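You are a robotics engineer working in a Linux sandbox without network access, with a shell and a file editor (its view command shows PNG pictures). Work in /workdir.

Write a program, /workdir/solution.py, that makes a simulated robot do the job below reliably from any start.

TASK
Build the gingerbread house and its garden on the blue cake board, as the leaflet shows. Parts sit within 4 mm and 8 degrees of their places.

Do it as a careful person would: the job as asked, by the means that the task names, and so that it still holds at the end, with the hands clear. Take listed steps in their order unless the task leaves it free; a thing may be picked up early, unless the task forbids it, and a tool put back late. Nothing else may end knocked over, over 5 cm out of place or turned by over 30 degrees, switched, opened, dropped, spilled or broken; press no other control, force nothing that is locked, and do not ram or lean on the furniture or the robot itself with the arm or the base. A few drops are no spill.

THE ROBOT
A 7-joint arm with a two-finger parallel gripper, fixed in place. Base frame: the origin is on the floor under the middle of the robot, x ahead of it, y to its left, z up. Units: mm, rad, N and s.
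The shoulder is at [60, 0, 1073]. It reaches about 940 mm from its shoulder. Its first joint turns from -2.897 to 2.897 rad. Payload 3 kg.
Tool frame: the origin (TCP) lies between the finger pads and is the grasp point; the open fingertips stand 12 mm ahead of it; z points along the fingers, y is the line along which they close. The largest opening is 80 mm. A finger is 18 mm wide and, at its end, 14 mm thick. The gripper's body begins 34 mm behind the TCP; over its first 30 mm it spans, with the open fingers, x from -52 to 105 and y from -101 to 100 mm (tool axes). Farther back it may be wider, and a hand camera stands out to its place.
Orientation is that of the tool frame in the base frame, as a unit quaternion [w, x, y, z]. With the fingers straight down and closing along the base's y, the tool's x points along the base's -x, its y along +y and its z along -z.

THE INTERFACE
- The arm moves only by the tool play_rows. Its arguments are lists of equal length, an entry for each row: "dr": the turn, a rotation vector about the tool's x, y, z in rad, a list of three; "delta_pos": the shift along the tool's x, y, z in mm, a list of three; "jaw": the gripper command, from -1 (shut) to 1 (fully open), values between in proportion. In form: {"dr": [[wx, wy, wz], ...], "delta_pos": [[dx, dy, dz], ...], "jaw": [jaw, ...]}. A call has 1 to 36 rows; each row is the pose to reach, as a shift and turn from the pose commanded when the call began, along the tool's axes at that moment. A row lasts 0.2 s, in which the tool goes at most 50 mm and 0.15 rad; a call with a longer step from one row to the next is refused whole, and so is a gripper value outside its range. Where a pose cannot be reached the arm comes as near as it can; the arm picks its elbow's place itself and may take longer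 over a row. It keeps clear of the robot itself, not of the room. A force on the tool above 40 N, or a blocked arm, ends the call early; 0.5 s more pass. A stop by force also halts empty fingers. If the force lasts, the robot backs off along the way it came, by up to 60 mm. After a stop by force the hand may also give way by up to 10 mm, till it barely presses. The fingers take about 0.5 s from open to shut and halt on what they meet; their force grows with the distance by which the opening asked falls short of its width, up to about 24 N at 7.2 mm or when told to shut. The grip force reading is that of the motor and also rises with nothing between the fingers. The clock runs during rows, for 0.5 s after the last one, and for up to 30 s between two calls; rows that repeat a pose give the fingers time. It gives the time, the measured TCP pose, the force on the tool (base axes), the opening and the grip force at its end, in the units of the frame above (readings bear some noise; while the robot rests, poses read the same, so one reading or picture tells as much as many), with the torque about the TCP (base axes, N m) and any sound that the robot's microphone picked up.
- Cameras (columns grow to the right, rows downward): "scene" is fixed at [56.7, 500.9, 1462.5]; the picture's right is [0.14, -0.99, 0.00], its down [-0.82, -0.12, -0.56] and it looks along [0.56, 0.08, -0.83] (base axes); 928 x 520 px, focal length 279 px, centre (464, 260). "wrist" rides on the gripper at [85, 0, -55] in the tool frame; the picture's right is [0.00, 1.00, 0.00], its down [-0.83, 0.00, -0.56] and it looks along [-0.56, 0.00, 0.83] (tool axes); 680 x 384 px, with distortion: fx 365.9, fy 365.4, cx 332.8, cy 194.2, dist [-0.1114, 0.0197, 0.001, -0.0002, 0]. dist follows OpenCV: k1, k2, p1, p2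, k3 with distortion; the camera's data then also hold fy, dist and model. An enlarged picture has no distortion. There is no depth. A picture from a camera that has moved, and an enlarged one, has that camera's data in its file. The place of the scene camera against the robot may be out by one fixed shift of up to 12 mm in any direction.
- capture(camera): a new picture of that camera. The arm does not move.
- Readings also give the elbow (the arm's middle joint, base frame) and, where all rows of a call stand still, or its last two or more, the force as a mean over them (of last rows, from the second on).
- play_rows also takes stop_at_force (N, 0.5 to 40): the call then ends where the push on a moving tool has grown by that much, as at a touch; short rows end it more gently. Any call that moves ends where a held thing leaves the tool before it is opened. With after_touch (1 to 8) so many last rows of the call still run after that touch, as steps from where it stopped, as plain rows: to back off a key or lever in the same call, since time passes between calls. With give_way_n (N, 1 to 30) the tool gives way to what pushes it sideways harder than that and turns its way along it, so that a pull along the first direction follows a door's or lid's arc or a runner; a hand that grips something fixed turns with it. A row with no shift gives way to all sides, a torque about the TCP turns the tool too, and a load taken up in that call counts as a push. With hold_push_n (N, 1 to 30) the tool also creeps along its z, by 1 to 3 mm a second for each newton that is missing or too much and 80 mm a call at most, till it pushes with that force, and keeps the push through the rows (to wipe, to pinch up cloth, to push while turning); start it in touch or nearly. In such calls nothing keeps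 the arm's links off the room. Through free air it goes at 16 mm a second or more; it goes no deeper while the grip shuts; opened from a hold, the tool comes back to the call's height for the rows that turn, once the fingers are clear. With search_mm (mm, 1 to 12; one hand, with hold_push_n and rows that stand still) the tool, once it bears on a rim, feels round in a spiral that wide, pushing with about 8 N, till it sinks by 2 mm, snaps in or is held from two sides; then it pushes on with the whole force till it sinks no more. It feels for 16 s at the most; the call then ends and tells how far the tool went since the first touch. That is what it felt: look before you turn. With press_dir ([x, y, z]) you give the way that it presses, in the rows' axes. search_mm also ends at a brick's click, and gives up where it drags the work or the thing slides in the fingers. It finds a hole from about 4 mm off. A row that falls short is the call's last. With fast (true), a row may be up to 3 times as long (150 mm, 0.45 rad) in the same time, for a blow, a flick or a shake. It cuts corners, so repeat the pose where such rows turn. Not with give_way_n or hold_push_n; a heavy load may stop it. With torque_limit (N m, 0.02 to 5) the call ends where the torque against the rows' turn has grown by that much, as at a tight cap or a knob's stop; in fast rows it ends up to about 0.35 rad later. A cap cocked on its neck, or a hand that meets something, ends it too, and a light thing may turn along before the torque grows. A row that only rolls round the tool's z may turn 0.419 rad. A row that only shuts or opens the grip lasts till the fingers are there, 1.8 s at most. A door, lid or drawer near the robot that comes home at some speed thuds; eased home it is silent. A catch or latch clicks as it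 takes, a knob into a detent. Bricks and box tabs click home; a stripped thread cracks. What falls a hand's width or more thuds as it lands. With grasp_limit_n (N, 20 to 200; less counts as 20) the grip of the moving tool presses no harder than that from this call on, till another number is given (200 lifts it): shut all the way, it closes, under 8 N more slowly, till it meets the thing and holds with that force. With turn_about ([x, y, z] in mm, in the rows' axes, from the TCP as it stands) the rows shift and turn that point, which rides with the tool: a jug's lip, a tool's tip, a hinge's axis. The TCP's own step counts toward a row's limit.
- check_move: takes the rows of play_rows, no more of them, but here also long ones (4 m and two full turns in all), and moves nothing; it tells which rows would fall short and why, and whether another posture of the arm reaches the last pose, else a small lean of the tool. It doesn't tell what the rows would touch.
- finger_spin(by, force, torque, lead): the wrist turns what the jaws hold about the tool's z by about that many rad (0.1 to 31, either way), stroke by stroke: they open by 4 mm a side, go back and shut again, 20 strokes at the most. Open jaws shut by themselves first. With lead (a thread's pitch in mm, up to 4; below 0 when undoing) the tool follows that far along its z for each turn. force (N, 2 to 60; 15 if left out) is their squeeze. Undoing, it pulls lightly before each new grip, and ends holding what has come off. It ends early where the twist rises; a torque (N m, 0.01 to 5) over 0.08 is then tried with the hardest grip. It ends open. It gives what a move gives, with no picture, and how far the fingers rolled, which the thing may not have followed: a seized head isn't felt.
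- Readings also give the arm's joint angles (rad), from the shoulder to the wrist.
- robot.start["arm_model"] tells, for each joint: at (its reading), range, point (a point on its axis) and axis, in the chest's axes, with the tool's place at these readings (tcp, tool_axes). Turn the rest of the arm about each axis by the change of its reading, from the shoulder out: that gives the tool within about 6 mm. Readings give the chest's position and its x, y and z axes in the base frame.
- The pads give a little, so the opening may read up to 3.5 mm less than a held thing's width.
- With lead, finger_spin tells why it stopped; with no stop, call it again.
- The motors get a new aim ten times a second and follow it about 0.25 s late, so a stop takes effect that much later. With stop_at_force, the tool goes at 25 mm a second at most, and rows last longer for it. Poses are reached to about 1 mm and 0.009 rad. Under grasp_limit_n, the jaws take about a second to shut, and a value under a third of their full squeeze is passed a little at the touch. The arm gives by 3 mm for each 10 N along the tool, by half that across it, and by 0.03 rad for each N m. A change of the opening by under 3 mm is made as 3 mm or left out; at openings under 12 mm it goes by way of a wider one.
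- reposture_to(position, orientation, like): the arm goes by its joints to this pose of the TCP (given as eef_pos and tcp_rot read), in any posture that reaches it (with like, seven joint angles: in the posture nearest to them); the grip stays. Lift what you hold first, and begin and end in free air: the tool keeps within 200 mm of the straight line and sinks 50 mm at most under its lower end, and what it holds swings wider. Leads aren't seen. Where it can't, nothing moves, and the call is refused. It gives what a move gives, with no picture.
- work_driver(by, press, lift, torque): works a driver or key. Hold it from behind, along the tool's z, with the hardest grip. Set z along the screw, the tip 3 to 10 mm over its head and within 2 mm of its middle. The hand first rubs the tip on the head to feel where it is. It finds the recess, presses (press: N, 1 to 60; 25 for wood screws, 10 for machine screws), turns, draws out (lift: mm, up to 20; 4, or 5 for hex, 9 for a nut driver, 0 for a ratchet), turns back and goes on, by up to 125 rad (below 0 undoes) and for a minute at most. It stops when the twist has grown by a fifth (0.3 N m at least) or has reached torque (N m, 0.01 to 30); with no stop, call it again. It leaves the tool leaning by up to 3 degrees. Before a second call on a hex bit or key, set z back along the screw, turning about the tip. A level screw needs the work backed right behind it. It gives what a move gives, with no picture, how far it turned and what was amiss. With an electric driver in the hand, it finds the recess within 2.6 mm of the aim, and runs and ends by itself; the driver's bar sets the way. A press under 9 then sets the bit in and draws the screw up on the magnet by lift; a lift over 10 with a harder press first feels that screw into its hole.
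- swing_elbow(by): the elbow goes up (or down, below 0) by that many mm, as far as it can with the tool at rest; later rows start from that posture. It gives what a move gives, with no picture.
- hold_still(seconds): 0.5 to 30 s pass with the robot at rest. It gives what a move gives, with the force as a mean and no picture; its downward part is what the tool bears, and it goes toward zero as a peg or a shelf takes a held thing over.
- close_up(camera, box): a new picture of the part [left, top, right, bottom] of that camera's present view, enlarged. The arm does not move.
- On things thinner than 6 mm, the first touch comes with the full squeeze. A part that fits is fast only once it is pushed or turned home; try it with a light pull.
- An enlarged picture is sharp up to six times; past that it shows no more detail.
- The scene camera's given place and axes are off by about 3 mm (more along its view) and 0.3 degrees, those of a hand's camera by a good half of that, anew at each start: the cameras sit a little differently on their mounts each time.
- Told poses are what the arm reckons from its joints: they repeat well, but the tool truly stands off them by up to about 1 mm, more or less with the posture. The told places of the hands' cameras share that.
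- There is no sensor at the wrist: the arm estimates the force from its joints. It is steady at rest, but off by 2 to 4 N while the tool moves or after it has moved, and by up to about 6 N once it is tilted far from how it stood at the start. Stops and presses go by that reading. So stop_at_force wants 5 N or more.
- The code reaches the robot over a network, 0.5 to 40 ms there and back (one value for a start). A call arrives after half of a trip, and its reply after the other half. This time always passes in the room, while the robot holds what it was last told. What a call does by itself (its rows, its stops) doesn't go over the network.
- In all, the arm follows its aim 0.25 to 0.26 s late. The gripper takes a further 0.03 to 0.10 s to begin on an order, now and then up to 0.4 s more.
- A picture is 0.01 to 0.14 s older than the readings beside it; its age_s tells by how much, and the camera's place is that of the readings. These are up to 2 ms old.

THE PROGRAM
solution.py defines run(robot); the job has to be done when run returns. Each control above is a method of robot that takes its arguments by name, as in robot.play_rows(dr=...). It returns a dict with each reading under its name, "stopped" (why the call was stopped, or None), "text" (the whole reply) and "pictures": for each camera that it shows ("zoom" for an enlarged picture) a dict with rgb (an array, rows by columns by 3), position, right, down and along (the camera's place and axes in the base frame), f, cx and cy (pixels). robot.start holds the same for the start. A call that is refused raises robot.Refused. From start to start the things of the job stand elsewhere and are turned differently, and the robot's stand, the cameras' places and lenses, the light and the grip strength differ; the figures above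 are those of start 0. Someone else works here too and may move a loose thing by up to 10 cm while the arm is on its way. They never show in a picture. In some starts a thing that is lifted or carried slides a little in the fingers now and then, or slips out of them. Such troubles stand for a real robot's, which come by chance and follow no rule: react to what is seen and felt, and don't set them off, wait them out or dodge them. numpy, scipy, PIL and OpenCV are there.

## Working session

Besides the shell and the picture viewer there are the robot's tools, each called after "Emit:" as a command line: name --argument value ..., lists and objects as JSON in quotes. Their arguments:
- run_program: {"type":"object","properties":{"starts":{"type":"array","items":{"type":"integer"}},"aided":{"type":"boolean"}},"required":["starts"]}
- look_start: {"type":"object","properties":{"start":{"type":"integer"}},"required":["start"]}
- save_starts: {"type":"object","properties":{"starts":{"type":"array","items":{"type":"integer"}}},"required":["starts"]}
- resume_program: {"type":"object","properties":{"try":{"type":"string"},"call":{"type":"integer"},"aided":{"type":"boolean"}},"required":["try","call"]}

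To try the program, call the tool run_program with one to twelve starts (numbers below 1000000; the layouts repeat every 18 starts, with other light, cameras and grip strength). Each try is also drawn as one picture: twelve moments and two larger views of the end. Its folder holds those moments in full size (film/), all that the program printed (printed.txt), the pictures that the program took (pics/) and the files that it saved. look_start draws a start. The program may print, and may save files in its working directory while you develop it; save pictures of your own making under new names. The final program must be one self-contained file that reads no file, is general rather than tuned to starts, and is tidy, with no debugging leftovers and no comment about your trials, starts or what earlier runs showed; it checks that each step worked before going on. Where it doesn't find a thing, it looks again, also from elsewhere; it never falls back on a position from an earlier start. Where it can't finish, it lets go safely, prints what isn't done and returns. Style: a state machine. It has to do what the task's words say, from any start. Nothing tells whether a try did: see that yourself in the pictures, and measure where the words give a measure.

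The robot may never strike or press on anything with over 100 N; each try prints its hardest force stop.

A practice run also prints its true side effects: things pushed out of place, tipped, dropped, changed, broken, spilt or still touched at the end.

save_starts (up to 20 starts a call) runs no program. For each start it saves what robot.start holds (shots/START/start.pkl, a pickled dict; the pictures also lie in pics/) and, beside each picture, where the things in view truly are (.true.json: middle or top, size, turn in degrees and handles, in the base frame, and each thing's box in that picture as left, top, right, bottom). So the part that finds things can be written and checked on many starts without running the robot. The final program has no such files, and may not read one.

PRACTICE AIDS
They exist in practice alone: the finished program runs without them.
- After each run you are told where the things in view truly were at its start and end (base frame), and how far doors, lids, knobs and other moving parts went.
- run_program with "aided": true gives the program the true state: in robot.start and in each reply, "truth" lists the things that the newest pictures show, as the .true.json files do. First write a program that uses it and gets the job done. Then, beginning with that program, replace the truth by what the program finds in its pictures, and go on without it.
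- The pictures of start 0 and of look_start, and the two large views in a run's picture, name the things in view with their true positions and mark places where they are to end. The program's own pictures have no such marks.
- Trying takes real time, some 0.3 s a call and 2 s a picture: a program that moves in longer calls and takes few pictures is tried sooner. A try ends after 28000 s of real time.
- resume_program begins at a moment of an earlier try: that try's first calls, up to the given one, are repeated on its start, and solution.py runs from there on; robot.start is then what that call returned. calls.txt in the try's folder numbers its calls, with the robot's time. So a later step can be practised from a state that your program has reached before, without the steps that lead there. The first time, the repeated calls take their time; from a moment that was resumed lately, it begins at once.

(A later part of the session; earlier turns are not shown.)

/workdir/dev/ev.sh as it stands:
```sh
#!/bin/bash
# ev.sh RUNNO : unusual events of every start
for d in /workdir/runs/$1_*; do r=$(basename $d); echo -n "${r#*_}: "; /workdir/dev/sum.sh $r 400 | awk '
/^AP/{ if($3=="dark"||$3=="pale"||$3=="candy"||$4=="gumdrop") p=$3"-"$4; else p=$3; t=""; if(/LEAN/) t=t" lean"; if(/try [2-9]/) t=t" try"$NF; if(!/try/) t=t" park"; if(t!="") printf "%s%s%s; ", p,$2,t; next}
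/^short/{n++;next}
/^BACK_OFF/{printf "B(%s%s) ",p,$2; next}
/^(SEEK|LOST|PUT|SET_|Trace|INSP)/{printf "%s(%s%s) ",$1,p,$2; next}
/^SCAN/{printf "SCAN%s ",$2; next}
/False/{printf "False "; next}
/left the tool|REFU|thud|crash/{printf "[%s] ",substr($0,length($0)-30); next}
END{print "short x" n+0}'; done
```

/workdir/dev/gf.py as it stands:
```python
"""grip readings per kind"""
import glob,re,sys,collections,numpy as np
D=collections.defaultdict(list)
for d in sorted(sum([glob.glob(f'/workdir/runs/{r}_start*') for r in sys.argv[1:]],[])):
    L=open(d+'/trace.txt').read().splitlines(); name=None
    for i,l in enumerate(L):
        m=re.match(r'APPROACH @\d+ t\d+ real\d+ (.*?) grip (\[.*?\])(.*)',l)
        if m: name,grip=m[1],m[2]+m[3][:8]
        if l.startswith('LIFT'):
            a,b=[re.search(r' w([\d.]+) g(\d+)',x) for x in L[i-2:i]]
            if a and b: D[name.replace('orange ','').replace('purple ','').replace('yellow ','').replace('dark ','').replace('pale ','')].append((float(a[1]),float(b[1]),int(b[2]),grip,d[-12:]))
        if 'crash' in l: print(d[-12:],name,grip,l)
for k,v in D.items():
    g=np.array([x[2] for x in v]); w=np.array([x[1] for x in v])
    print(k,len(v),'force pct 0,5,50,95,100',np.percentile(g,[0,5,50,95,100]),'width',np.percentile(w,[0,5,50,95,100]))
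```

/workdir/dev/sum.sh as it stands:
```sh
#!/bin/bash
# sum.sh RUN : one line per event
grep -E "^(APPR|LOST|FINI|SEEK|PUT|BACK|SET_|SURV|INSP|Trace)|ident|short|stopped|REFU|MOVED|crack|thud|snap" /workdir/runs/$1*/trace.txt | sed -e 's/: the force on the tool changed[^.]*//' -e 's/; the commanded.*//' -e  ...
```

Emit:
run_program --starts '[201,202,208,212,213,214,215,216,217,218,219,220]' --aided true

```text
start 201: the program ran to its end; ended at 1550 s after 1037 calls; force stops 0; side effects: none; picture: runs/042_start201/film.png
truly, at the start (base frame, mm): cake board middle [477.0, 347.0, 754.0], turned -44.0 degrees; gingerbread gable middle [325.0, 592.0, 802.0], turned -44.0 degrees; gingerbread wall middle [233.0, 607.0, 779.0], turned -44.0 degrees; gingerbread roof middle [706.0, 198.0, 757.0], turned -50.0 degrees; dark tree biscuit middle [142.0, 548.0, 785.0], turned -44.0 degrees; pale tree biscuit middle [179.0, 586.0, 789.0], turned -44.0 degrees; fence wafer middle [105.0, 510.0, 767.0], turned -44.0 degrees; candy stick middle [263.0, 431.0, 778.0], turned -44.0 degrees; gingerbread gable middle [333.0, 658.0, 802.0], turned -44.0 degrees; gingerbread wall middle [314.0, 529.0, 779.0], turned -44.0 degrees; gingerbread roof middle [777.0, 114.0, 757.0], turned -50.0 degrees; dark tree biscuit middle [207.0, 485.0, 785.0], turned -44.0 degrees; pale tree biscuit middle [244.0, 523.0, 789.0], turned -44.0 degrees; fence wafer middle [170.0, 447.0, 767.0], turned -44.0 degrees; candy stick middle [300.0, 469.0, 778.0], turned -44.0 degrees; chocolate door middle [226.0, 393.0, 773.0], turned -44.0 degrees
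truly, at the end (base frame, mm): cake board middle [477.0, 347.0, 754.0], turned -44.0 degrees; gingerbread gable middle [476.0, 346.0, 806.0], turned -44.0 degrees; gingerbread roof middle [535.0, 347.0, 843.0], turned -44.0 degrees; dark tree biscuit middle [537.0, 254.0, 789.0], turned -134.0 degrees; pale tree biscuit middle [382.0, 403.0, 793.0], turned 136.0 degrees; fence wafer middle [469.0, 227.0, 771.0], turned 136.0 degrees; candy stick middle [396.0, 298.0, 782.0], turned 24.0 degrees; gingerbread gable middle [534.0, 406.0, 806.0], turned -44.0 degrees; gingerbread wall middle [543.0, 341.0, 783.0], turned -134.0 degrees; gingerbread roof middle [475.0, 405.0, 843.0], turned 136.0 degrees; dark tree biscuit middle [383.0, 403.0, 789.0], turned 46.0 degrees; pale tree biscuit middle [537.0, 254.0, 793.0], turned 136.0 degrees; fence wafer middle [357.0, 336.0, 771.0], turned 136.0 degrees; candy stick middle [430.0, 264.0, 782.0], turned 32.0 degrees; chocolate door middle [463.0, 331.0, 777.0], turned 136.0 degrees; biscuit chimney middle [505.0, 376.0, 877.0], turned -44.0 degrees
The house and its garden are built.
real 3441 s, sim 1550 s, calls 1037

start 202: the program ran to its end; ended at 1225 s after 787 calls; force stops 0; side effects: none; picture: runs/042_start202/film.png
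truly, at the start (base frame, mm): cake board middle [397.0, 374.0, 754.0], turned -44.0 degrees; gingerbread gable middle [260.0, 662.0, 802.0], turned -49.0 degrees; gingerbread wall middle [170.0, 685.0, 779.0], turned -49.0 degrees; gingerbread roof middle [647.0, 283.0, 757.0], turned -43.0 degrees; dark tree biscuit middle [74.0, 634.0, 785.0], turned -49.0 degrees; pale tree biscuit middle [114.0, 668.0, 789.0], turned -49.0 degrees; fence wafer middle [34.0, 599.0, 767.0], turned -49.0 degrees; candy stick middle [185.0, 507.0, 778.0], turned -49.0 degrees; gingerbread gable middle [274.0, 727.0, 802.0], turned -49.0 degrees; gingerbread wall middle [244.0, 600.0, 779.0], turned -49.0 degrees; gingerbread roof middle [727.0, 208.0, 757.0], turned -43.0 degrees; dark tree biscuit middle [133.0, 566.0, 785.0], turned -49.0 degrees; pale tree biscuit middle [173.0, 600.0, 789.0], turned -49.0 degrees; fence wafer middle [93.0, 531.0, 767.0], turned -49.0 degrees; candy stick middle [225.0, 541.0, 778.0], turned -49.0 degrees; chocolate door middle [144.0, 472.0, 773.0], turned -49.0 degrees
truly, at the end (base frame, mm): cake board middle [397.0, 374.0, 754.0], turned -44.0 degrees; gingerbread gable middle [395.0, 372.0, 806.0], turned -44.0 degrees; gingerbread roof middle [395.0, 432.0, 843.0], turned 136.0 degrees; dark tree biscuit middle [302.0, 429.0, 789.0], turned 46.0 degrees; pale tree biscuit middle [456.0, 282.0, 793.0], turned -44.0 degrees; fence wafer middle [277.0, 362.0, 771.0], turned 136.0 degrees; candy stick middle [316.0, 324.0, 782.0], turned 47.0 degrees; gingerbread gable middle [453.0, 433.0, 806.0], turned -44.0 degrees; gingerbread wall middle [462.0, 367.0, 783.0], turned -134.0 degrees; gingerbread roof middle [455.0, 374.0, 843.0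], turned -44.0 degrees; dark tree biscuit middle [456.0, 281.0, 789.0], turned -134.0 degrees; pale tree biscuit middle [302.0, 429.0, 793.0], turned 136.0 degrees; fence wafer middle [389.0, 253.0, 771.0], turned 136.0 degrees; candy stick middle [350.0, 290.0, 782.0], turned -84.0 degrees; chocolate door middle [381.0, 358.0, 777.0], turned 137.0 degrees; biscuit chimney middle [424.0, 402.0, 877.0], turned 136.0 degrees
The house and its garden are built.
real 2562 s, sim 1225 s, calls 787

start 208: the program ran to its end; ended at 1337 s after 878 calls; force stops 0; side effects: none; picture: runs/042_start208/film.png
truly, at the start (base frame, mm): cake board middle [568.0, 442.0, 754.0], turned 42.0 degrees; gingerbread gable middle [435.0, 695.0, 802.0], turned -53.0 degrees; gingerbread wall middle [347.0, 723.0, 779.0], turned -53.0 degrees; gingerbread roof middle [819.0, 305.0, 757.0], turned -46.0 degrees; dark tree biscuit middle [248.0, 679.0, 785.0], turned -53.0 degrees; pale tree biscuit middle [290.0, 711.0, 789.0], turned -53.0 degrees; fence wafer middle [205.0, 647.0, 767.0], turned -53.0 degrees; candy stick middle [349.0, 545.0, 778.0], turned -53.0 degrees; gingerbread gable middle [453.0, 758.0, 802.0], turned -53.0 degrees; gingerbread wall middle [414.0, 634.0, 779.0], turned -53.0 degrees; gingerbread roof middle [895.0, 226.0, 757.0], turned -46.0 degrees; dark tree biscuit middle [302.0, 607.0, 785.0], turned -53.0 degrees; pale tree biscuit middle [344.0, 639.0, 789.0], turned -53.0 degrees; fence wafer middle [259.0, 575.0, 767.0], turned -53.0 degrees; candy stick middle [391.0, 577.0, 778.0], turned -53.0 degrees; chocolate door middle [306.0, 513.0, 773.0], turned -53.0 degrees
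truly, at the end (base frame, mm): cake board middle [568.0, 442.0, 754.0], turned 42.0 degrees; gingerbread gable middle [513.0, 503.0, 806.0], turned -138.0 degrees; gingerbread roof middle [509.0, 445.0, 843.0], turned -138.0 degrees; dark tree biscuit middle [665.0, 494.0, 789.0], turned -48.0 degrees; pale tree biscuit middle [505.0, 352.0, 793.0], turned 42.0 degrees; fence wafer middle [688.0, 426.0, 771.0], turned -138.0 degrees; candy stick middle [647.0, 389.0, 782.0], turned 18.0 degrees; gingerbread gable middle [569.0, 441.0, 806.0], turned -138.0 degrees; gingerbread wall middle [503.0, 438.0, 783.0], turned -48.0 degrees; gingerbread roof middle [572.0, 500.0, 843.0], turned 42.0 degrees; dark tree biscuit middle [505.0, 352.0, 789.0], turned 132.0 degrees; pale tree biscuit middle [665.0, 494.0, 793.0], turned 42.0 degrees; fence wafer middle [571.0, 321.0, 771.0], turned -138.0 degrees; candy stick middle [612.0, 357.0, 782.0], turned 42.0 degrees; chocolate door middle [583.0, 426.0, 777.0], turned -138.0 degrees; biscuit chimney middle [541.0, 472.0, 877.0], turned -138.0 degrees
The house and its garden are built.
real 2895 s, sim 1337 s, calls 878

start 212: the program ran to its end; ended at 1318 s after 854 calls; force stops 0; side effects: none; picture: runs/042_start212/film.png
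truly, at the start (base frame, mm): cake board middle [455.0, 456.0, 754.0], turned 52.0 degrees; gingerbread gable middle [287.0, 687.0, 802.0], turned -46.0 degrees; gingerbread wall middle [196.0, 704.0, 779.0], turned -46.0 degrees; gingerbread roof middle [677.0, 316.0, 757.0], turned -45.0 degrees; dark tree biscuit middle [103.0, 647.0, 785.0], turned -46.0 degrees; pale tree biscuit middle [141.0, 684.0, 789.0], turned -46.0 degrees; fence wafer middle [65.0, 610.0, 767.0], turned -46.0 degrees; candy stick middle [221.0, 527.0, 778.0], turned -46.0 degrees; gingerbread gable middle [296.0, 752.0, 802.0], turned -46.0 degrees; gingerbread wall middle [274.0, 624.0, 779.0], turned -46.0 degrees; gingerbread roof middle [754.0, 237.0, 757.0], turned -45.0 degrees; dark tree biscuit middle [166.0, 583.0, 785.0], turned -46.0 degrees; pale tree biscuit middle [204.0, 620.0, 789.0], turned -46.0 degrees; fence wafer middle [128.0, 545.0, 767.0], turned -46.0 degrees; candy stick middle [259.0, 564.0, 778.0], turned -46.0 degrees; chocolate door middle [183.0, 490.0, 773.0], turned -46.0 degrees
truly, at the end (base frame, mm): cake board middle [455.0, 456.0, 754.0], turned 52.0 degrees; gingerbread gable middle [456.0, 454.0, 806.0], turned -128.0 degrees; gingerbread wall middle [455.0, 521.0, 783.0], turned -39.0 degrees; gingerbread roof middle [396.0, 448.0, 843.0], turned -128.0 degrees; dark tree biscuit middle [541.0, 524.0, 789.0], turned -38.0 degrees; pale tree biscuit middle [408.0, 356.0, 793.0], turned 52.0 degrees; fence wafer middle [575.0, 460.0, 771.0], turned -128.0 degrees; candy stick middle [542.0, 417.0, 782.0], turned -40.0 degrees; gingerbread gable middle [390.0, 506.0, 806.0], turned -128.0 degrees; gingerbread wall middle [390.0, 440.0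, 783.0], turned -38.0 degrees; gingerbread roof middle [449.0, 514.0, 843.0], turned 52.0 degrees; dark tree biscuit middle [408.0, 356.0, 789.0], turned 142.0 degrees; pale tree biscuit middle [541.0, 524.0, 793.0], turned -128.0 degrees; fence wafer middle [479.0, 338.0, 771.0], turned -128.0 degrees; candy stick middle [513.0, 380.0, 782.0], turned 52.0 degrees; chocolate door middle [472.0, 442.0, 777.0], turned -128.0 degrees
The house and its garden are built.
real 2771 s, sim 1318 s, calls 854

start 213: the program ran to its end; ended at 1314 s after 883 calls; force stops 0; side effects: none; picture: runs/042_start213/film.png
truly, at the start (base frame, mm): cake board middle [440.0, 515.0, 754.0], turned -43.0 degrees; gingerbread gable middle [295.0, 756.0, 802.0], turned -47.0 degrees; gingerbread wall middle [205.0, 775.0, 779.0], turned -47.0 degrees; gingerbread roof middle [691.0, 378.0, 757.0], turned -43.0 degrees; dark tree biscuit middle [111.0, 719.0, 785.0], turned -47.0 degrees; pale tree biscuit middle [150.0, 756.0, 789.0], turned -47.0 degrees; fence wafer middle [73.0, 683.0, 767.0], turned -47.0 degrees; candy stick middle [227.0, 597.0, 778.0], turned -47.0 degrees; gingerbread gable middle [306.0, 821.0, 802.0], turned -47.0 degrees; gingerbread wall middle [282.0, 693.0, 779.0], turned -47.0 degrees; gingerbread roof middle [771.0, 303.0, 757.0], turned -43.0 degrees; dark tree biscuit middle [173.0, 654.0, 785.0], turned -47.0 degrees; pale tree biscuit middle [211.0, 690.0, 789.0], turned -47.0 degrees; fence wafer middle [135.0, 617.0, 767.0], turned -47.0 degrees; candy stick middle [265.0, 634.0, 778.0], turned -47.0 degrees; chocolate door middle [188.0, 561.0, 773.0], turned -47.0 degrees
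truly, at the end (base frame, mm): cake board middle [441.0, 515.0, 754.0], turned -43.0 degrees; gingerbread gable middle [440.0, 514.0, 806.0], turned -43.0 degrees; gingerbread wall middle [431.0, 581.0, 783.0], turned -134.0 degrees; gingerbread roof middle [499.0, 515.0, 843.0], turned -43.0 degrees; dark tree biscuit middle [346.0, 570.0, 789.0], turned -133.0 degrees; pale tree biscuit middle [346.0, 569.0, 793.0], turned -44.0 degrees; fence wafer middle [434.0, 394.0, 771.0], turned 136.0 degrees; candy stick middle [395.0, 432.0, 782.0], turned -156.0 degrees; gingerbread gable middle [497.0, 575.0, 806.0], turned -43.0 degrees; gingerbread roof middle [438.0, 573.0, 843.0], turned 137.0 degrees; dark tree biscuit middle [501.0, 423.0, 789.0], turned -133.0 degrees; pale tree biscuit middle [501.0, 423.0, 793.0], turned -43.0 degrees; fence wafer middle [320.0, 502.0, 771.0], turned 136.0 degrees; candy stick middle [360.0, 465.0, 782.0], turned 114.0 degrees; chocolate door middle [426.0, 499.0, 777.0], turned 137.0 degrees; biscuit chimney middle [469.0, 545.0, 877.0], turned 137.0 degrees
The house and its garden are built.
real 2883 s, sim 1314 s, calls 883

start 214: the program ran to its end; ended at 1393 s after 900 calls; force stops 0; side effects: none; picture: runs/042_start214/film.png
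truly, at the start (base frame, mm): cake board middle [498.0, 461.0, 754.0], turned -46.0 degrees; gingerbread gable middle [282.0, 695.0, 802.0], turned -44.0 degrees; gingerbread wall middle [190.0, 709.0, 779.0], turned -44.0 degrees; gingerbread roof middle [698.0, 311.0, 757.0], turned -46.0 degrees; dark tree biscuit middle [100.0, 649.0, 785.0], turned -44.0 degrees; pale tree biscuit middle [136.0, 688.0, 789.0], turned -44.0 degrees; fence wafer middle [63.0, 611.0, 767.0], turned -44.0 degrees; candy stick middle [221.0, 533.0, 778.0], turned -44.0 degrees; gingerbread gable middle [290.0, 761.0, 802.0], turned -44.0 degrees; gingerbread wall middle [271.0, 632.0, 779.0], turned -44.0 degrees; gingerbread roof middle [775.0, 232.0, 757.0], turned -46.0 degrees; dark tree biscuit middle [165.0, 587.0, 785.0], turned -44.0 degrees; pale tree biscuit middle [202.0, 625.0, 789.0], turned -44.0 degrees; fence wafer middle [128.0, 549.0, 767.0], turned -44.0 degrees; candy stick middle [258.0, 572.0, 778.0], turned -44.0 degrees; chocolate door middle [185.0, 495.0, 773.0], turned -44.0 degrees
truly, at the end (base frame, mm): cake board middle [498.0, 461.0, 754.0], turned -46.0 degrees; gingerbread gable middle [497.0, 460.0, 806.0], turned -47.0 degrees; gingerbread roof middle [555.0, 458.0, 843.0], turned -47.0 degrees; dark tree biscuit middle [406.0, 521.0, 789.0], turned 44.0 degrees; pale tree biscuit middle [406.0, 521.0, 793.0], turned -47.0 degrees; fence wafer middle [377.0, 455.0, 771.0], turned 133.0 degrees; candy stick middle [447.0, 381.0, 782.0], turned -137.0 degrees; gingerbread gable middle [557.0, 518.0, 806.0], turned -47.0 degrees; gingerbread roof middle [498.0, 520.0, 843.0], turned 133.0 degrees; dark tree biscuit middle [554.0, 367.0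, 789.0], turned -136.0 degrees; pale tree biscuit middle [554.0, 366.0, 793.0], turned 134.0 degrees; fence wafer middle [485.0, 342.0, 771.0], turned 134.0 degrees; candy stick middle [415.0, 416.0, 782.0], turned 138.0 degrees; chocolate door middle [482.0, 447.0, 777.0], turned 134.0 degrees; biscuit chimney middle [527.0, 489.0, 877.0], turned -47.0 degrees; gumdrop middle [428.0, 459.0, 765.0], turned -15.0 degrees
The house and its garden are built.
real 2933 s, sim 1393 s, calls 900

start 215: the program ran to its end; ended at 1808 s after 1235 calls; force stops 1, the hardest at 40 N; side effects: none; picture: runs/042_start215/film.png
truly, at the start (base frame, mm): cake board middle [517.0, 428.0, 754.0], turned -40.0 degrees; gingerbread gable middle [324.0, 662.0, 802.0], turned -44.0 degrees; gingerbread wall middle [233.0, 677.0, 779.0], turned -44.0 degrees; gingerbread roof middle [725.0, 263.0, 757.0], turned -50.0 degrees; dark tree biscuit middle [142.0, 618.0, 785.0], turned -44.0 degrees; pale tree biscuit middle [179.0, 656.0, 789.0], turned -44.0 degrees; fence wafer middle [105.0, 580.0, 767.0], turned -44.0 degrees; candy stick middle [262.0, 500.0, 778.0], turned -44.0 degrees; gingerbread gable middle [333.0, 727.0, 802.0], turned -44.0 degrees; gingerbread wall middle [313.0, 599.0, 779.0], turned -44.0 degrees; gingerbread roof middle [796.0, 179.0, 757.0], turned -50.0 degrees; dark tree biscuit middle [206.0, 555.0, 785.0], turned -44.0 degrees; pale tree biscuit middle [243.0, 593.0, 789.0], turned -44.0 degrees; fence wafer middle [169.0, 517.0, 767.0], turned -44.0 degrees; candy stick middle [299.0, 538.0, 778.0], turned -44.0 degrees; chocolate door middle [225.0, 463.0, 773.0], turned -44.0 degrees
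truly, at the end (base frame, mm): cake board middle [517.0, 428.0, 754.0], turned -40.0 degrees; gingerbread gable middle [516.0, 427.0, 806.0], turned -40.0 degrees; gingerbread wall middle [504.0, 492.0, 783.0], turned -130.0 degrees; gingerbread roof middle [575.0, 432.0, 843.0], turned -40.0 degrees; dark tree biscuit middle [420.0, 478.0, 789.0], turned 50.0 degrees; pale tree biscuit middle [582.0, 340.0, 793.0], turned -41.0 degrees; fence wafer middle [517.0, 307.0, 771.0], turned 140.0 degrees; candy stick middle [439.0, 374.0, 782.0], turned -62.0 degrees; gingerbread gable middle [570.0, 491.0, 806.0], turned -41.0 degrees; gingerbread roof middle [512.0, 487.0, 843.0], turned 140.0 degrees; dark tree biscuit middle [583.0, 341.0, 789.0], turned -131.0 degrees; pale tree biscuit middle [420.0, 479.0, 793.0], turned 140.0 degrees; fence wafer middle [398.0, 409.0, 771.0], turned 139.0 degrees; candy stick middle [476.0, 342.0, 782.0], turned -131.0 degrees; chocolate door middle [503.0, 412.0, 777.0], turned 140.0 degrees; biscuit chimney middle [543.0, 459.0, 877.0], turned -40.0 degrees
The house and its garden are built.
real 4137 s, sim 1808 s, calls 1235

start 216: the program ran to its end; ended at 1475 s after 1043 calls; force stops 0; side effects: none; picture: runs/042_start216/film.png
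truly, at the start (base frame, mm): cake board middle [362.0, 427.0, 754.0], turned -51.0 degrees; gingerbread gable middle [189.0, 648.0, 802.0], turned -45.0 degrees; gingerbread wall middle [98.0, 665.0, 779.0], turned -45.0 degrees; gingerbread roof middle [551.0, 262.0, 757.0], turned -43.0 degrees; dark tree biscuit middle [6.0, 607.0, 785.0], turned -45.0 degrees; pale tree biscuit middle [43.0, 644.0, 789.0], turned -45.0 degrees; fence wafer middle [-32.0, 569.0, 767.0], turned -45.0 degrees; candy stick middle [124.0, 488.0, 778.0], turned -45.0 degrees; gingerbread gable middle [198.0, 714.0, 802.0], turned -45.0 degrees; gingerbread wall middle [177.0, 585.0, 779.0], turned -45.0 degrees; gingerbread roof middle [631.0, 187.0, 757.0], turned -43.0 degrees; dark tree biscuit middle [69.0, 543.0, 785.0], turned -45.0 degrees; pale tree biscuit middle [107.0, 581.0, 789.0], turned -45.0 degrees; fence wafer middle [32.0, 506.0, 767.0], turned -45.0 degrees; candy stick middle [162.0, 525.0, 778.0], turned -45.0 degrees; chocolate door middle [87.0, 450.0, 773.0], turned -45.0 degrees
truly, at the end (base frame, mm): cake board middle [362.0, 427.0, 754.0], turned -51.0 degrees; gingerbread gable middle [361.0, 426.0, 806.0], turned -51.0 degrees; gingerbread roof middle [367.0, 485.0, 843.0], turned 129.0 degrees; dark tree biscuit middle [275.0, 494.0, 789.0], turned 39.0 degrees; pale tree biscuit middle [275.0, 494.0, 793.0], turned -51.0 degrees; fence wafer middle [242.0, 430.0, 771.0], turned -51.0 degrees; candy stick middle [306.0, 351.0, 782.0], turned -171.0 degrees; gingerbread gable middle [426.0, 479.0, 806.0], turned -51.0 degrees; gingerbread roof middle [419.0, 419.0, 843.0], turned -51.0 degrees; dark tree biscuit middle [410.0, 328.0, 789.0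], turned -141.0 degrees; pale tree biscuit middle [409.0, 328.0, 793.0], turned 129.0 degrees; fence wafer middle [340.0, 309.0, 771.0], turned 129.0 degrees; candy stick middle [276.0, 388.0, 782.0], turned -74.0 degrees; chocolate door middle [346.0, 414.0, 777.0], turned 129.0 degrees; biscuit chimney middle [393.0, 452.0, 877.0], turned -51.0 degrees; gumdrop middle [293.0, 430.0, 765.0], turned 7.0 degrees
The house and its garden are built.
real 3289 s, sim 1475 s, calls 1043

start 217: the program ran to its end; ended at 1351 s after 865 calls; force stops 0; side effects: none; picture: runs/042_start217/film.png
truly, at the start (base frame, mm): cake board middle [573.0, 422.0, 754.0], turned -43.0 degrees; gingerbread gable middle [399.0, 647.0, 802.0], turned -44.0 degrees; gingerbread wall middle [308.0, 661.0, 779.0], turned -44.0 degrees; gingerbread roof middle [779.0, 256.0, 757.0], turned -52.0 degrees; dark tree biscuit middle [217.0, 601.0, 785.0], turned -44.0 degrees; pale tree biscuit middle [254.0, 640.0, 789.0], turned -44.0 degrees; fence wafer middle [180.0, 563.0, 767.0], turned -44.0 degrees; candy stick middle [339.0, 485.0, 778.0], turned -44.0 degrees; gingerbread gable middle [407.0, 713.0, 802.0], turned -44.0 degrees; gingerbread wall middle [389.0, 584.0, 779.0], turned -44.0 degrees; gingerbread roof middle [847.0, 170.0, 757.0], turned -52.0 degrees; dark tree biscuit middle [282.0, 539.0, 785.0], turned -44.0 degrees; pale tree biscuit middle [319.0, 577.0, 789.0], turned -44.0 degrees; fence wafer middle [246.0, 501.0, 767.0], turned -44.0 degrees; candy stick middle [375.0, 524.0, 778.0], turned -44.0 degrees; chocolate door middle [302.0, 447.0, 773.0], turned -44.0 degrees
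truly, at the end (base frame, mm): cake board middle [573.0, 422.0, 754.0], turned -43.0 degrees; gingerbread gable middle [571.0, 421.0, 806.0], turned -43.0 degrees; gingerbread wall middle [562.0, 487.0, 783.0], turned -133.0 degrees; gingerbread roof middle [570.0, 481.0, 843.0], turned 137.0 degrees; dark tree biscuit middle [478.0, 477.0, 789.0], turned 47.0 degrees; pale tree biscuit middle [633.0, 331.0, 793.0], turned 137.0 degrees; fence wafer middle [453.0, 409.0, 771.0], turned 137.0 degrees; candy stick middle [528.0, 339.0, 782.0], turned -65.0 degrees; gingerbread gable middle [629.0, 482.0, 806.0], turned -43.0 degrees; gingerbread roof middle [630.0, 423.0, 843.0], turned -43.0 degrees; dark tree biscuit middle [634.0, 331.0, 789.0], turned -134.0 degrees; pale tree biscuit middle [478.0, 477.0, 793.0], turned 137.0 degrees; fence wafer middle [566.0, 302.0, 771.0], turned 137.0 degrees; candy stick middle [493.0, 371.0, 782.0], turned 139.0 degrees; chocolate door middle [558.0, 407.0, 777.0], turned 137.0 degrees; biscuit chimney middle [601.0, 452.0, 877.0], turned 137.0 degrees
The house and its garden are built.
real 2870 s, sim 1351 s, calls 865

start 218: the program ran to its end; ended at 1505 s after 992 calls; force stops 0; side effects: none; picture: runs/042_start218/film.png
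truly, at the start (base frame, mm): cake board middle [502.0, 350.0, 754.0], turned -53.0 degrees; gingerbread gable middle [330.0, 578.0, 802.0], turned -48.0 degrees; gingerbread wall middle [239.0, 598.0, 779.0], turned -48.0 degrees; gingerbread roof middle [718.0, 219.0, 757.0], turned -43.0 degrees; dark tree biscuit middle [145.0, 544.0, 785.0], turned -48.0 degrees; pale tree biscuit middle [184.0, 580.0, 789.0], turned -48.0 degrees; fence wafer middle [106.0, 508.0, 767.0], turned -48.0 degrees; candy stick middle [259.0, 420.0, 778.0], turned -48.0 degrees; gingerbread gable middle [342.0, 643.0, 802.0], turned -48.0 degrees; gingerbread wall middle [315.0, 515.0, 779.0], turned -48.0 degrees; gingerbread roof middle [798.0, 144.0, 757.0], turned -43.0 degrees; dark tree biscuit middle [206.0, 478.0, 785.0], turned -48.0 degrees; pale tree biscuit middle [245.0, 513.0, 789.0], turned -48.0 degrees; fence wafer middle [167.0, 442.0, 767.0], turned -48.0 degrees; candy stick middle [298.0, 456.0, 778.0], turned -48.0 degrees; chocolate door middle [219.0, 384.0, 773.0], turned -48.0 degrees
truly, at the end (base frame, mm): cake board middle [502.0, 350.0, 754.0], turned -53.0 degrees; gingerbread gable middle [500.0, 349.0, 806.0], turned -53.0 degrees; gingerbread wall middle [503.0, 416.0, 783.0], turned -143.0 degrees; gingerbread roof middle [559.0, 341.0, 844.0], turned -53.0 degrees; dark tree biscuit middle [546.0, 249.0, 789.0], turned -143.0 degrees; pale tree biscuit middle [546.0, 250.0, 793.0], turned 127.0 degrees; fence wafer middle [381.0, 357.0, 771.0], turned 127.0 degrees; candy stick middle [414.0, 313.0, 782.0], turned 59.0 degrees; gingerbread gable middle [567.0, 399.0, 806.0], turned -53.0 degrees; gingerbread roof middle [508.0, 407.0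, 843.0], turned 127.0 degrees; dark tree biscuit middle [417.0, 420.0, 789.0], turned 37.0 degrees; pale tree biscuit middle [417.0, 420.0, 793.0], turned 127.0 degrees; fence wafer middle [476.0, 232.0, 771.0], turned 127.0 degrees; candy stick middle [443.0, 275.0, 782.0], turned -75.0 degrees; chocolate door middle [485.0, 337.0, 777.0], turned 127.0 degrees; biscuit chimney middle [534.0, 374.0, 877.0], turned 127.0 degrees
The house and its garden are built.
real 3360 s, sim 1505 s, calls 992

start 219: the program ran to its end; ended at 1550 s after 1062 calls; force stops 0; side effects: none; picture: runs/042_start219/film.png
truly, at the start (base frame, mm): cake board middle [477.0, 347.0, 754.0], turned -44.0 degrees; gingerbread gable middle [325.0, 592.0, 802.0], turned -44.0 degrees; gingerbread wall middle [233.0, 607.0, 779.0], turned -44.0 degrees; gingerbread roof middle [706.0, 198.0, 757.0], turned -50.0 degrees; dark tree biscuit middle [142.0, 548.0, 785.0], turned -44.0 degrees; pale tree biscuit middle [179.0, 586.0, 789.0], turned -44.0 degrees; fence wafer middle [105.0, 510.0, 767.0], turned -44.0 degrees; candy stick middle [263.0, 431.0, 778.0], turned -44.0 degrees; gingerbread gable middle [333.0, 658.0, 802.0], turned -44.0 degrees; gingerbread wall middle [314.0, 529.0, 779.0], turned -44.0 degrees; gingerbread roof middle [777.0, 114.0, 757.0], turned -50.0 degrees; dark tree biscuit middle [207.0, 485.0, 785.0], turned -44.0 degrees; pale tree biscuit middle [244.0, 523.0, 789.0], turned -44.0 degrees; fence wafer middle [170.0, 447.0, 767.0], turned -44.0 degrees; candy stick middle [300.0, 469.0, 778.0], turned -44.0 degrees; chocolate door middle [226.0, 393.0, 773.0], turned -44.0 degrees
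truly, at the end (base frame, mm): cake board middle [477.0, 347.0, 754.0], turned -44.0 degrees; gingerbread gable middle [476.0, 346.0, 806.0], turned -44.0 degrees; gingerbread wall middle [469.0, 412.0, 783.0], turned -134.0 degrees; gingerbread roof middle [535.0, 346.0, 843.0], turned -44.0 degrees; dark tree biscuit middle [537.0, 255.0, 789.0], turned -133.0 degrees; pale tree biscuit middle [383.0, 403.0, 793.0], turned 135.0 degrees; fence wafer middle [470.0, 227.0, 771.0], turned 136.0 degrees; candy stick middle [431.0, 264.0, 782.0], turned -156.0 degrees; gingerbread gable middle [534.0, 406.0, 806.0], turned -44.0 degrees; gingerbread roof middle [476.0, 406.0, 843.0], turned 136.0 degrees; dark tree biscuit middle [383.0, 403.0, 789.0], turned 46.0 degrees; pale tree biscuit middle [537.0, 255.0, 793.0], turned 137.0 degrees; fence wafer middle [357.0, 335.0, 771.0], turned 136.0 degrees; candy stick middle [396.0, 297.0, 782.0], turned -29.0 degrees; chocolate door middle [462.0, 331.0, 777.0], turned 136.0 degrees; biscuit chimney middle [505.0, 376.0, 877.0], turned -44.0 degrees
The house and its garden are built.
real 3482 s, sim 1550 s, calls 1062

start 220: the program ran to its end; ended at 1993 s after 1328 calls; force stops 0; side effects: none; picture: runs/042_start220/film.png
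truly, at the start (base frame, mm): cake board middle [397.0, 374.0, 754.0], turned -44.0 degrees; gingerbread gable middle [260.0, 662.0, 802.0], turned -49.0 degrees; gingerbread wall middle [170.0, 685.0, 779.0], turned -49.0 degrees; gingerbread roof middle [647.0, 283.0, 757.0], turned -43.0 degrees; dark tree biscuit middle [74.0, 634.0, 785.0], turned -49.0 degrees; pale tree biscuit middle [114.0, 668.0, 789.0], turned -49.0 degrees; fence wafer middle [34.0, 599.0, 767.0], turned -49.0 degrees; candy stick middle [185.0, 507.0, 778.0], turned -49.0 degrees; gingerbread gable middle [274.0, 727.0, 802.0], turned -49.0 degrees; gingerbread wall middle [244.0, 600.0, 779.0], turned -49.0 degrees; gingerbread roof middle [727.0, 208.0, 757.0], turned -43.0 degrees; dark tree biscuit middle [133.0, 566.0, 785.0], turned -49.0 degrees; pale tree biscuit middle [173.0, 600.0, 789.0], turned -49.0 degrees; fence wafer middle [93.0, 531.0, 767.0], turned -49.0 degrees; candy stick middle [225.0, 541.0, 778.0], turned -49.0 degrees; chocolate door middle [144.0, 472.0, 773.0], turned -49.0 degrees
truly, at the end (base frame, mm): cake board middle [397.0, 374.0, 754.0], turned -44.0 degrees; gingerbread gable middle [396.0, 372.0, 806.0], turned -44.0 degrees; gingerbread roof middle [394.0, 431.0, 843.0], turned 136.0 degrees; dark tree biscuit middle [302.0, 430.0, 789.0], turned 47.0 degrees; pale tree biscuit middle [456.0, 281.0, 793.0], turned 136.0 degrees; fence wafer middle [277.0, 362.0, 771.0], turned 136.0 degrees; candy stick middle [316.0, 324.0, 782.0], turned 113.0 degrees; gingerbread gable middle [454.0, 433.0, 806.0], turned -44.0 degrees; gingerbread wall middle [463.0, 367.0, 783.0], turned -134.0 degrees; gingerbread roof middle [455.0, 373.0, 843.0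], turned -44.0 degrees; dark tree biscuit middle [457.0, 282.0, 789.0], turned -134.0 degrees; pale tree biscuit middle [302.0, 429.0, 793.0], turned 137.0 degrees; fence wafer middle [390.0, 253.0, 771.0], turned 136.0 degrees; candy stick middle [351.0, 290.0, 782.0], turned 159.0 degrees; chocolate door middle [382.0, 357.0, 777.0], turned 136.0 degrees; biscuit chimney middle [425.0, 402.0, 877.0], turned 136.0 degrees
The house and its garden are built.
real 4354 s, sim 1993 s, calls 1328
```

```bash
cd /workdir; dev/ev.sh 042; ./py audit.py 042 | cut -c1-200; python3 dev/gf.py 042 | cut -c1-200; ./py rank.py | cut -c1-190
```

```text
start201: SEEK(chimney@292) chimney@311 try2; B(candy-stick@809) B(candy-stick@823) B(candy-stick@833) B(candy-stick@843) B(candy-stick@854) B(candy-stick@868) B(candy-stick@878) B(candy-stick@889) B(candy-stick@901) B(candy-stick@918) B(candy-stick@928) B(candy-stick@941) PUT_BACK(candy-stick@942) B(candy-stick@959) B(candy-stick@973) candy-stick@996 try2; short x0
start202: B(wall@120) short x0
start208: gable@61 lean; B(gable@84) B(gable@98) roof@243 lean; roof@286 park; roof@317 try2; short x0
start212: [6: the held thing left the tool] B(gable@55) short x0
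start213: gable@62 lean; B(candy-stick@787) B(candy-stick@802) B(candy-stick@812) B(candy-stick@822) B(candy-stick@833) B(candy-stick@850) B(candy-stick@860) short x0
start214: B(wall@124) SEEK(roof@272) roof@291 try2; B(candy-stick@871) short x0
start215: B(candy-stick@771) B(candy-stick@789) B(candy-stick@799) B(candy-stick@810) B(candy-stick@822) B(candy-stick@836) B(candy-stick@847) B(candy-stick@857) B(candy-stick@867) B(candy-stick@882) B(candy-stick@892) B(candy-stick@902) PUT_BACK(candy-stick@903) B(candy-stick@920) B(candy-stick@937) B(candy-stick@948) B(candy-stick@961) B(candy-stick@972) B(candy-stick@989) B(candy-stick@1000) B(candy-stick@1011) B(candy-stick@1023) B(candy-stick@1042) B(candy-stick@1056) B(candy-stick@1070) PUT_BACK(candy-stick@1071) SET_DOWN(candy-stick@1071) SEEK(candy-stick@1074) candy-stick@1129 park; SEEK(candy-stick@1138) candy-stick@1157 park; candy-stick@1197 try4; short x0
start216: B(candy-stick@759) B(candy-stick@774) B(candy-stick@784) B(candy-stick@795) B(candy-stick@806) B(candy-stick@821) B(candy-stick@834) B(candy-stick@847) B(candy-stick@858) B(candy-stick@874) B(candy-stick@884) B(candy-stick@894) PUT_BACK(candy-stick@895) B(candy-stick@908) B(candy-stick@923) B(candy-stick@933) candy-stick@993 try2; B(candy-stick@1017) short x0
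start217: SEEK(roof@227) roof@287 try2; short x0
start218: B(gable@51) B(gable@64) B(gable@71) B(gable@78) B(gable@86) B(gable@99) B(gable@106) B(gable@115) B(gable@125) B(gable@139) B(gable@146) B(gable@155) PUT_BACK(gable@156) B(gable@167) B(gable@180) gable@237 try2; short x5
start219: B(candy-stick@800) B(candy-stick@816) B(candy-stick@826) B(candy-stick@837) B(candy-stick@847) B(candy-stick@861) B(candy-stick@872) B(candy-stick@882) B(candy-stick@893) B(candy-stick@907) B(candy-stick@917) B(candy-stick@928) PUT_BACK(candy-stick@929) B(candy-stick@940) B(candy-stick@955) B(candy-stick@965) candy-stick@986 try2; B(candy-stick@1011) B(candy-stick@1026) B(candy-stick@1037) short x0
start220: SEEK(roof@262) roof@281 try2; SEEK(orange-gumdrop@577) B(purple-gumdrop@689) orange-gumdrop@713 park; SEEK(orange-gumdrop@752) orange-gumdrop@775 try3; B(orange-gumdrop@802) SEEK(orange-gumdrop@824) orange-gumdrop@845 park; SEEK(orange-gumdrop@886) orange-gumdrop@905 try5; SEEK(orange-gumdrop@942) orange-gumdrop@962 park; orange-gumdrop@1001 try7; B(candy-stick@1197) B(candy-stick@1214) B(candy-stick@1224) B(candy-stick@1234) B(candy-stick@1244) B(candy-stick@1258) B(candy-stick@1269) short x18
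042_start201 chimney:UNSEEN; orange gumdrop:UNSEEN; purple gumdrop:UNSEEN; yellow gumdrop:UNSEEN
042_start202 chimney:UNSEEN; orange gumdrop:UNSEEN; purple gumdrop:UNSEEN; yellow gumdrop:UNSEEN
042_start208 chimney:UNSEEN; orange gumdrop:UNSEEN; purple gumdrop:UNSEEN; yellow gumdrop:UNSEEN
042_start212 roof [-2.1, 0.8, -0.6] tilt 0 yaw 0; chimney:UNSEEN; orange gumdrop:UNSEEN; purple gumdrop:UNSEEN; yellow gumdrop:UNSEEN
042_start213 chimney:UNSEEN; orange gumdrop:UNSEEN; purple gumdrop:UNSEEN; yellow gumdrop:UNSEEN
042_start214 roof [-2.0, 0.1, -0.6] tilt 0 yaw -0; chimney:UNSEEN; orange gumdrop:UNSEEN; purple gumdrop:UNSEEN; yellow gumdrop:UNSEEN
042_start215 chimney:UNSEEN; orange gumdrop:UNSEEN; purple gumdrop:UNSEEN; yellow gumdrop:UNSEEN; candy stick [-0.1, 0.5, 0.0] tilt 180 yaw 0
042_start216 chimney:UNSEEN; orange gumdrop:UNSEEN; purple gumdrop:UNSEEN; yellow gumdrop:UNSEEN
042_start217 chimney:UNSEEN; orange gumdrop:UNSEEN; purple gumdrop:UNSEEN; yellow gumdrop:UNSEEN
042_start218 chimney:UNSEEN; orange gumdrop:UNSEEN; purple gumdrop:UNSEEN; yellow gumdrop:UNSEEN
042_start219 chimney:UNSEEN; orange gumdrop:UNSEEN; purple gumdrop:UNSEEN; yellow gumdrop:UNSEEN
042_start220 roof [1.8, -1.1, -0.6] tilt 0 yaw -0; chimney:UNSEEN; orange gumdrop:UNSEEN; purple gumdrop:UNSEEN; yellow gumdrop:UNSEEN
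gable 25 force pct 0,5,50,95,100 [12.  14.  17.  28.2 36. ] width [5.2  5.52 6.   6.6  6.6 ]
wall 24 force pct 0,5,50,95,100 [12.   13.15 17.   25.85 28.  ] width [4.9   4.99  6.05  6.585 6.6  ]
door 12 force pct 0,5,50,95,100 [ 9.  10.1 14.5 18.  18. ] width [29.   29.   29.25 29.4  29.4 ]
roof 25 force pct 0,5,50,95,100 [10.  10.  14.  16.8 18. ] width [27.3  27.52 27.9  28.34 28.4 ]
chimney 12 force pct 0,5,50,95,100 [4.   4.   6.5  7.45 8.  ] width [25.9   25.955 26.    28.735 30.   ]
tree 48 force pct 0,5,50,95,100 [ 6.  7. 10. 14. 15.] width [32.9 32.9 33.2 33.5 33.7]
gumdrop 42 force pct 0,5,50,95,100 [ 6.  7. 10. 13. 15.] width [17.  17.1 17.3 17.6 17.6]
fence 24 force pct 0,5,50,95,100 [1. 1. 2. 3. 3.] width [59.8   59.815 59.95  60.1   60.1  ]
candy stick 29 force pct 0,5,50,95,100 [ 9. 10. 15. 18. 19.] width [ 9.6  11.42 11.8  12.   12.  ]
314
old Counter({('examine', np.True_): 90, ('check', np.True_): 83, ('seek', np.True_): 83, ('seek', np.False_): 26, ('scan', np.False_): 16, ('examine', np.False_): 8, ('scan', np.True_): 5, (
{'wg': 0} ch none:3 ch ok:83 ex WRONG:3 ex none:2 ex ok:93 sc WRONG:6 sc none:10 sc ok:5 se WRONG:7 se none:6 se ok:96
{'wg': 0.15} ch none:6 ch ok:80 ex WRONG:3 ex none:2 ex ok:93 sc WRONG:5 sc none:11 sc ok:5 se WRONG:4 se none:9 se ok:96
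{} ch none:8 ch ok:78 ex WRONG:3 ex none:3 ex ok:92 sc WRONG:4 sc none:11 sc ok:6 se WRONG:3 se none:10 se ok:96
{'wg': 0.5} ch none:11 ch ok:75 ex WRONG:3 ex none:9 ex ok:86 sc WRONG:2 sc none:13 sc ok:6 se WRONG:3 se none:12 se ok:94
{'wf': 0} ch none:8 ch ok:78 ex WRONG:3 ex none:3 ex ok:92 sc WRONG:4 sc none:11 sc ok:6 se WRONG:3 se none:10 se ok:96
{'wp': 0.05} ch none:8 ch ok:78 ex WRONG:3 ex none:3 ex ok:92 sc WRONG:4 sc none:11 sc ok:6 se WRONG:3 se none:10 se ok:96
{'wn': 1} ch none:11 ch ok:75 ex WRONG:3 ex none:4 ex ok:91 sc WRONG:4 sc none:11 sc ok:6 se WRONG:3 se none:10 se ok:96
{'fall': 0} ch none:8 ch ok:78 ex WRONG:3 ex none:3 ex ok:92 sc WRONG:5 sc none:10 sc ok:6 se WRONG:3 se none:10 se ok:96
{'fall': 0.03} ch none:8 ch ok:78 ex WRONG:3 ex none:3 ex ok:92 sc WRONG:4 sc none:11 sc ok:6 se WRONG:3 se none:10 se ok:96
12 check door 0 old True none 0.01 guess1 s0.69 g-0.028 n-0.06 cl-0.4 b5.0 t0 | right: guess1 s0.69 g-0.028 n-0.06 cl-0.4 b5.0 t0
18 scan roof 48 old False none 0.17 again s0.39 g0.027 n0.18 cl-3.0 b5.0 t139 | right: -
28 scan pale tree 63 old True none 0.36 again s0.51 g0.178 n0.43 cl-3.2 b5.0 t59 | right: -
38 seek candy stick 14 old True none -0.34 guess s0.85 g-0.059 n-0.21 cl-0.3 b2.6 t14 | right: guess s0.85 g-0.059 n-0.21 cl-0.3 b2.6 t14
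132 seek dark tree 12 old False none 0.40 any s0.42 g0.037 n0.10 cl-0.6 b5.0 t8 | right: guess s0.60 g-0.024 n-0.07 cl-0.4 b5.0 t12
134 scan dark tree 12 old True none -0.23 up0 s0.00 g0.000 n0.00 cl2.0 b5.0 t0 | right: -
136 check dark tree 0 old True none -0.16 guess1 s0.74 g-0.042 n-0.09 cl0.2 b5.0 t0 | right: guess1 s0.74 g-0.042 n-0.09 cl0.2 b5.0 t0
138 examine dark tree 33 old True none -0.55 up0 s0.20 g-0.031 n-0.13 cl-3.0 b-0.0 t0 | right: guess0 s0.84 g-0.035 n-0.09 cl-2.3 b-1.9 t33
140 seek pale tree 18 old False none 0.42 up0 s0.36 g0.127 n0.47 cl-2.1 b2.0 t0 | right: -
152 seek candy stick 11 old True none -0.11 up s0.83 g-0.042 n-0.16 cl-0.3 b2.6 t11 | right: any s0.84 g-0.058 n-0.17 cl-0.6 b3.0 t168
158 seek candy stick 90 old True none -0.09 upT s0.55 g-0.022 n-0.14 cl10.0 b5.0 t44 | right: guess s0.34 g-0.004 n-0.01 cl-2.7 b-1.2 t97
176 check roof 50 old False none -3.96 guess1 s0.14 g-0.251 n-0.26 cl-2.7 b5.0 t38 | right: -
180 check roof 38 old False none 0.27 guess s0.38 g0.150 n0.18 cl-3.0 b5.0 t43 | right: guess s0.38 g0.150 n0.18 cl-3.0 b5.0 t43
190 check dark tree 90 old False none -1.18 guess1 s0.14 g-0.067 n-0.15 cl-3.0 b1.9 t0 | right: -
192 scan dark tree 90 old False none -0.26 any s0.21 g0.024 n0.07 cl-5.1 b0.8 t22 | right: -
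194 scan dark tree 90 old False none -0.08 up s0.21 g0.015 n0.06 cl-3.6 b-0.4 t2 | right: -
202 scan fence 1 old False WRONG 0.55 again s0.69 g0.015 n0.30 cl0.5 b5.0 t70 | right: -
226 check door 0 old True none -0.17 guess s0.70 g-0.038 n-0.07 cl-0.9 b5.0 t2 | right: guess s0.70 g-0.038 n-0.07 cl-0.9 b5.0 t2
230 scan roof 5 old False WRONG 0.44 up1 s0.47 g0.067 n0.23 cl-2.6 b-0.6 t0 | right: -
256 scan candy stick 0 old False none -0.07 any s0.39 g0.011 n0.04 cl-4.9 b-0.5 t18 | right: -
296 examine pale tree 125 old False WRONG 0.53 up0 s0.56 g0.097 n0.33 cl-2.4 b4.0 t1 | right: -
27 scan pale tree 63 old False WRONG 0.44 again s0.69 g0.052 n0.26 cl-2.9 b1.8 t4 | right: upT s0.28 g0.133 n0.44 cl-4.4 b5.0 t62
47 seek candy stick 90 old False none 0.19 any s0.25 g0.055 n0.09 cl-1.2 b4.8 t93 | right: again s0.29 g0.028 n0.05 cl-0.2 b5.0 t86
77 seek pale tree 125 old False WRONG 0.75 guess0 s0.86 g0.078 n0.32 cl-0.5 b-0.5 t12 | right: flipz s0.79 g0.148 n0.46 cl-1.8 b5.0 t125
113 check door 0 old True none 0.09 guess1 s0.74 g-0.026 n-0.05 cl-0.3 b5.0 t0 | right: guess s0.75 g-0.028 n-0.06 cl-0.9 b5.0 t1
131 seek dark tree 33 old False none 0.21 up0 s0.26 g0.016 n0.04 cl-2.2 b5.0 t0 | right: -
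133 examine dark tree 33 old True none -0.72 up1 s0.21 g-0.041 n-0.23 cl-3.0 b-0.6 t0 | right: guess0 s0.83 g-0.035 n-0.09 cl-2.3 b-1.9 t34
135 examine dark tree 12 old True none 0.11 guess s0.83 g-0.028 n-0.11 cl-0.9 b5.0 t12 | right: guess s0.83 g-0.028 n-0.11 cl-0.9 b5.0 t12
137 seek dark tree 33 old True none 0.07 up0 s0.29 g0.000 n0.00 cl-2.1 b5.0 t1 | right: guess s0.72 g0.003 n0.01 cl-2.3 b-1.8 t33
139 seek dark tree 33 old True none 0.30 up1 s0.32 g0.033 n0.09 cl-2.8 b1.4 t0 | right: guess1 s0.72 g0.015 n0.03 cl-2.3 b-1.9 t33
141 examine pale tree 18 old False WRONG 0.60 up s0.77 g0.046 n0.27 cl-0.8 b0.3 t12 | right: upT s0.53 g0.100 n0.41 cl-3.8 b4.9 t16
159 scan candy stick 90 old False none -1.26 up0 s0.32 g-0.015 n-0.08 cl-3.8 b-4.5 t0 | right: -
177 seek roof 50 old False none -0.05 up1 s0.10 g0.050 n0.06 cl-2.7 b3.9 t0 | right: -
181 seek roof 38 old False WRONG 0.73 again s0.73 g0.380 n0.41 cl-1.6 b5.0 t9 | right: -
191 scan dark tree 90 old False none 0.06 any s0.36 g0.034 n0.12 cl-4.2 b1.0 t32 | right: -
193 scan dark tree 90 old False none -0.22 up1 s0.17 g0.007 n0.03 cl-4.3 b0.2 t0 | right: -
201 scan fence 1 old False none 0.26 up0 s0.48 g0.000 n0.00 cl-0.9 b4.0 t0 | right: -
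223 scan door 90 old True WRONG 0.51 flipx s0.57 g0.099 n0.31 cl3.0 b0.2 t44 | right: -
231 examine roof 5 old False WRONG 0.86 upT s0.92 g0.099 n0.25 cl0.3 b5.0 t5 | right: -
239 seek dark tree 0 old False WRONG 0.66 again s0.75 g0.071 n0.15 cl-0.4 b5.0 t72 | right: guess s0.65 g-0.024 n-0.07 cl-3.0 b-2.8 t0
257 scan candy stick 0 old False none -0.01 upT s0.57 g-0.003 n-0.01 cl-4.9 b-1.0 t5 | right: -
273 check door 0 old True none 0.16 guess1 s0.70 g-0.019 n-0.05 cl-0.2 b5.0 t0 | right: guess1 s0.70 g-0.019 n-0.05 cl-0.2 b5.0 t0
```

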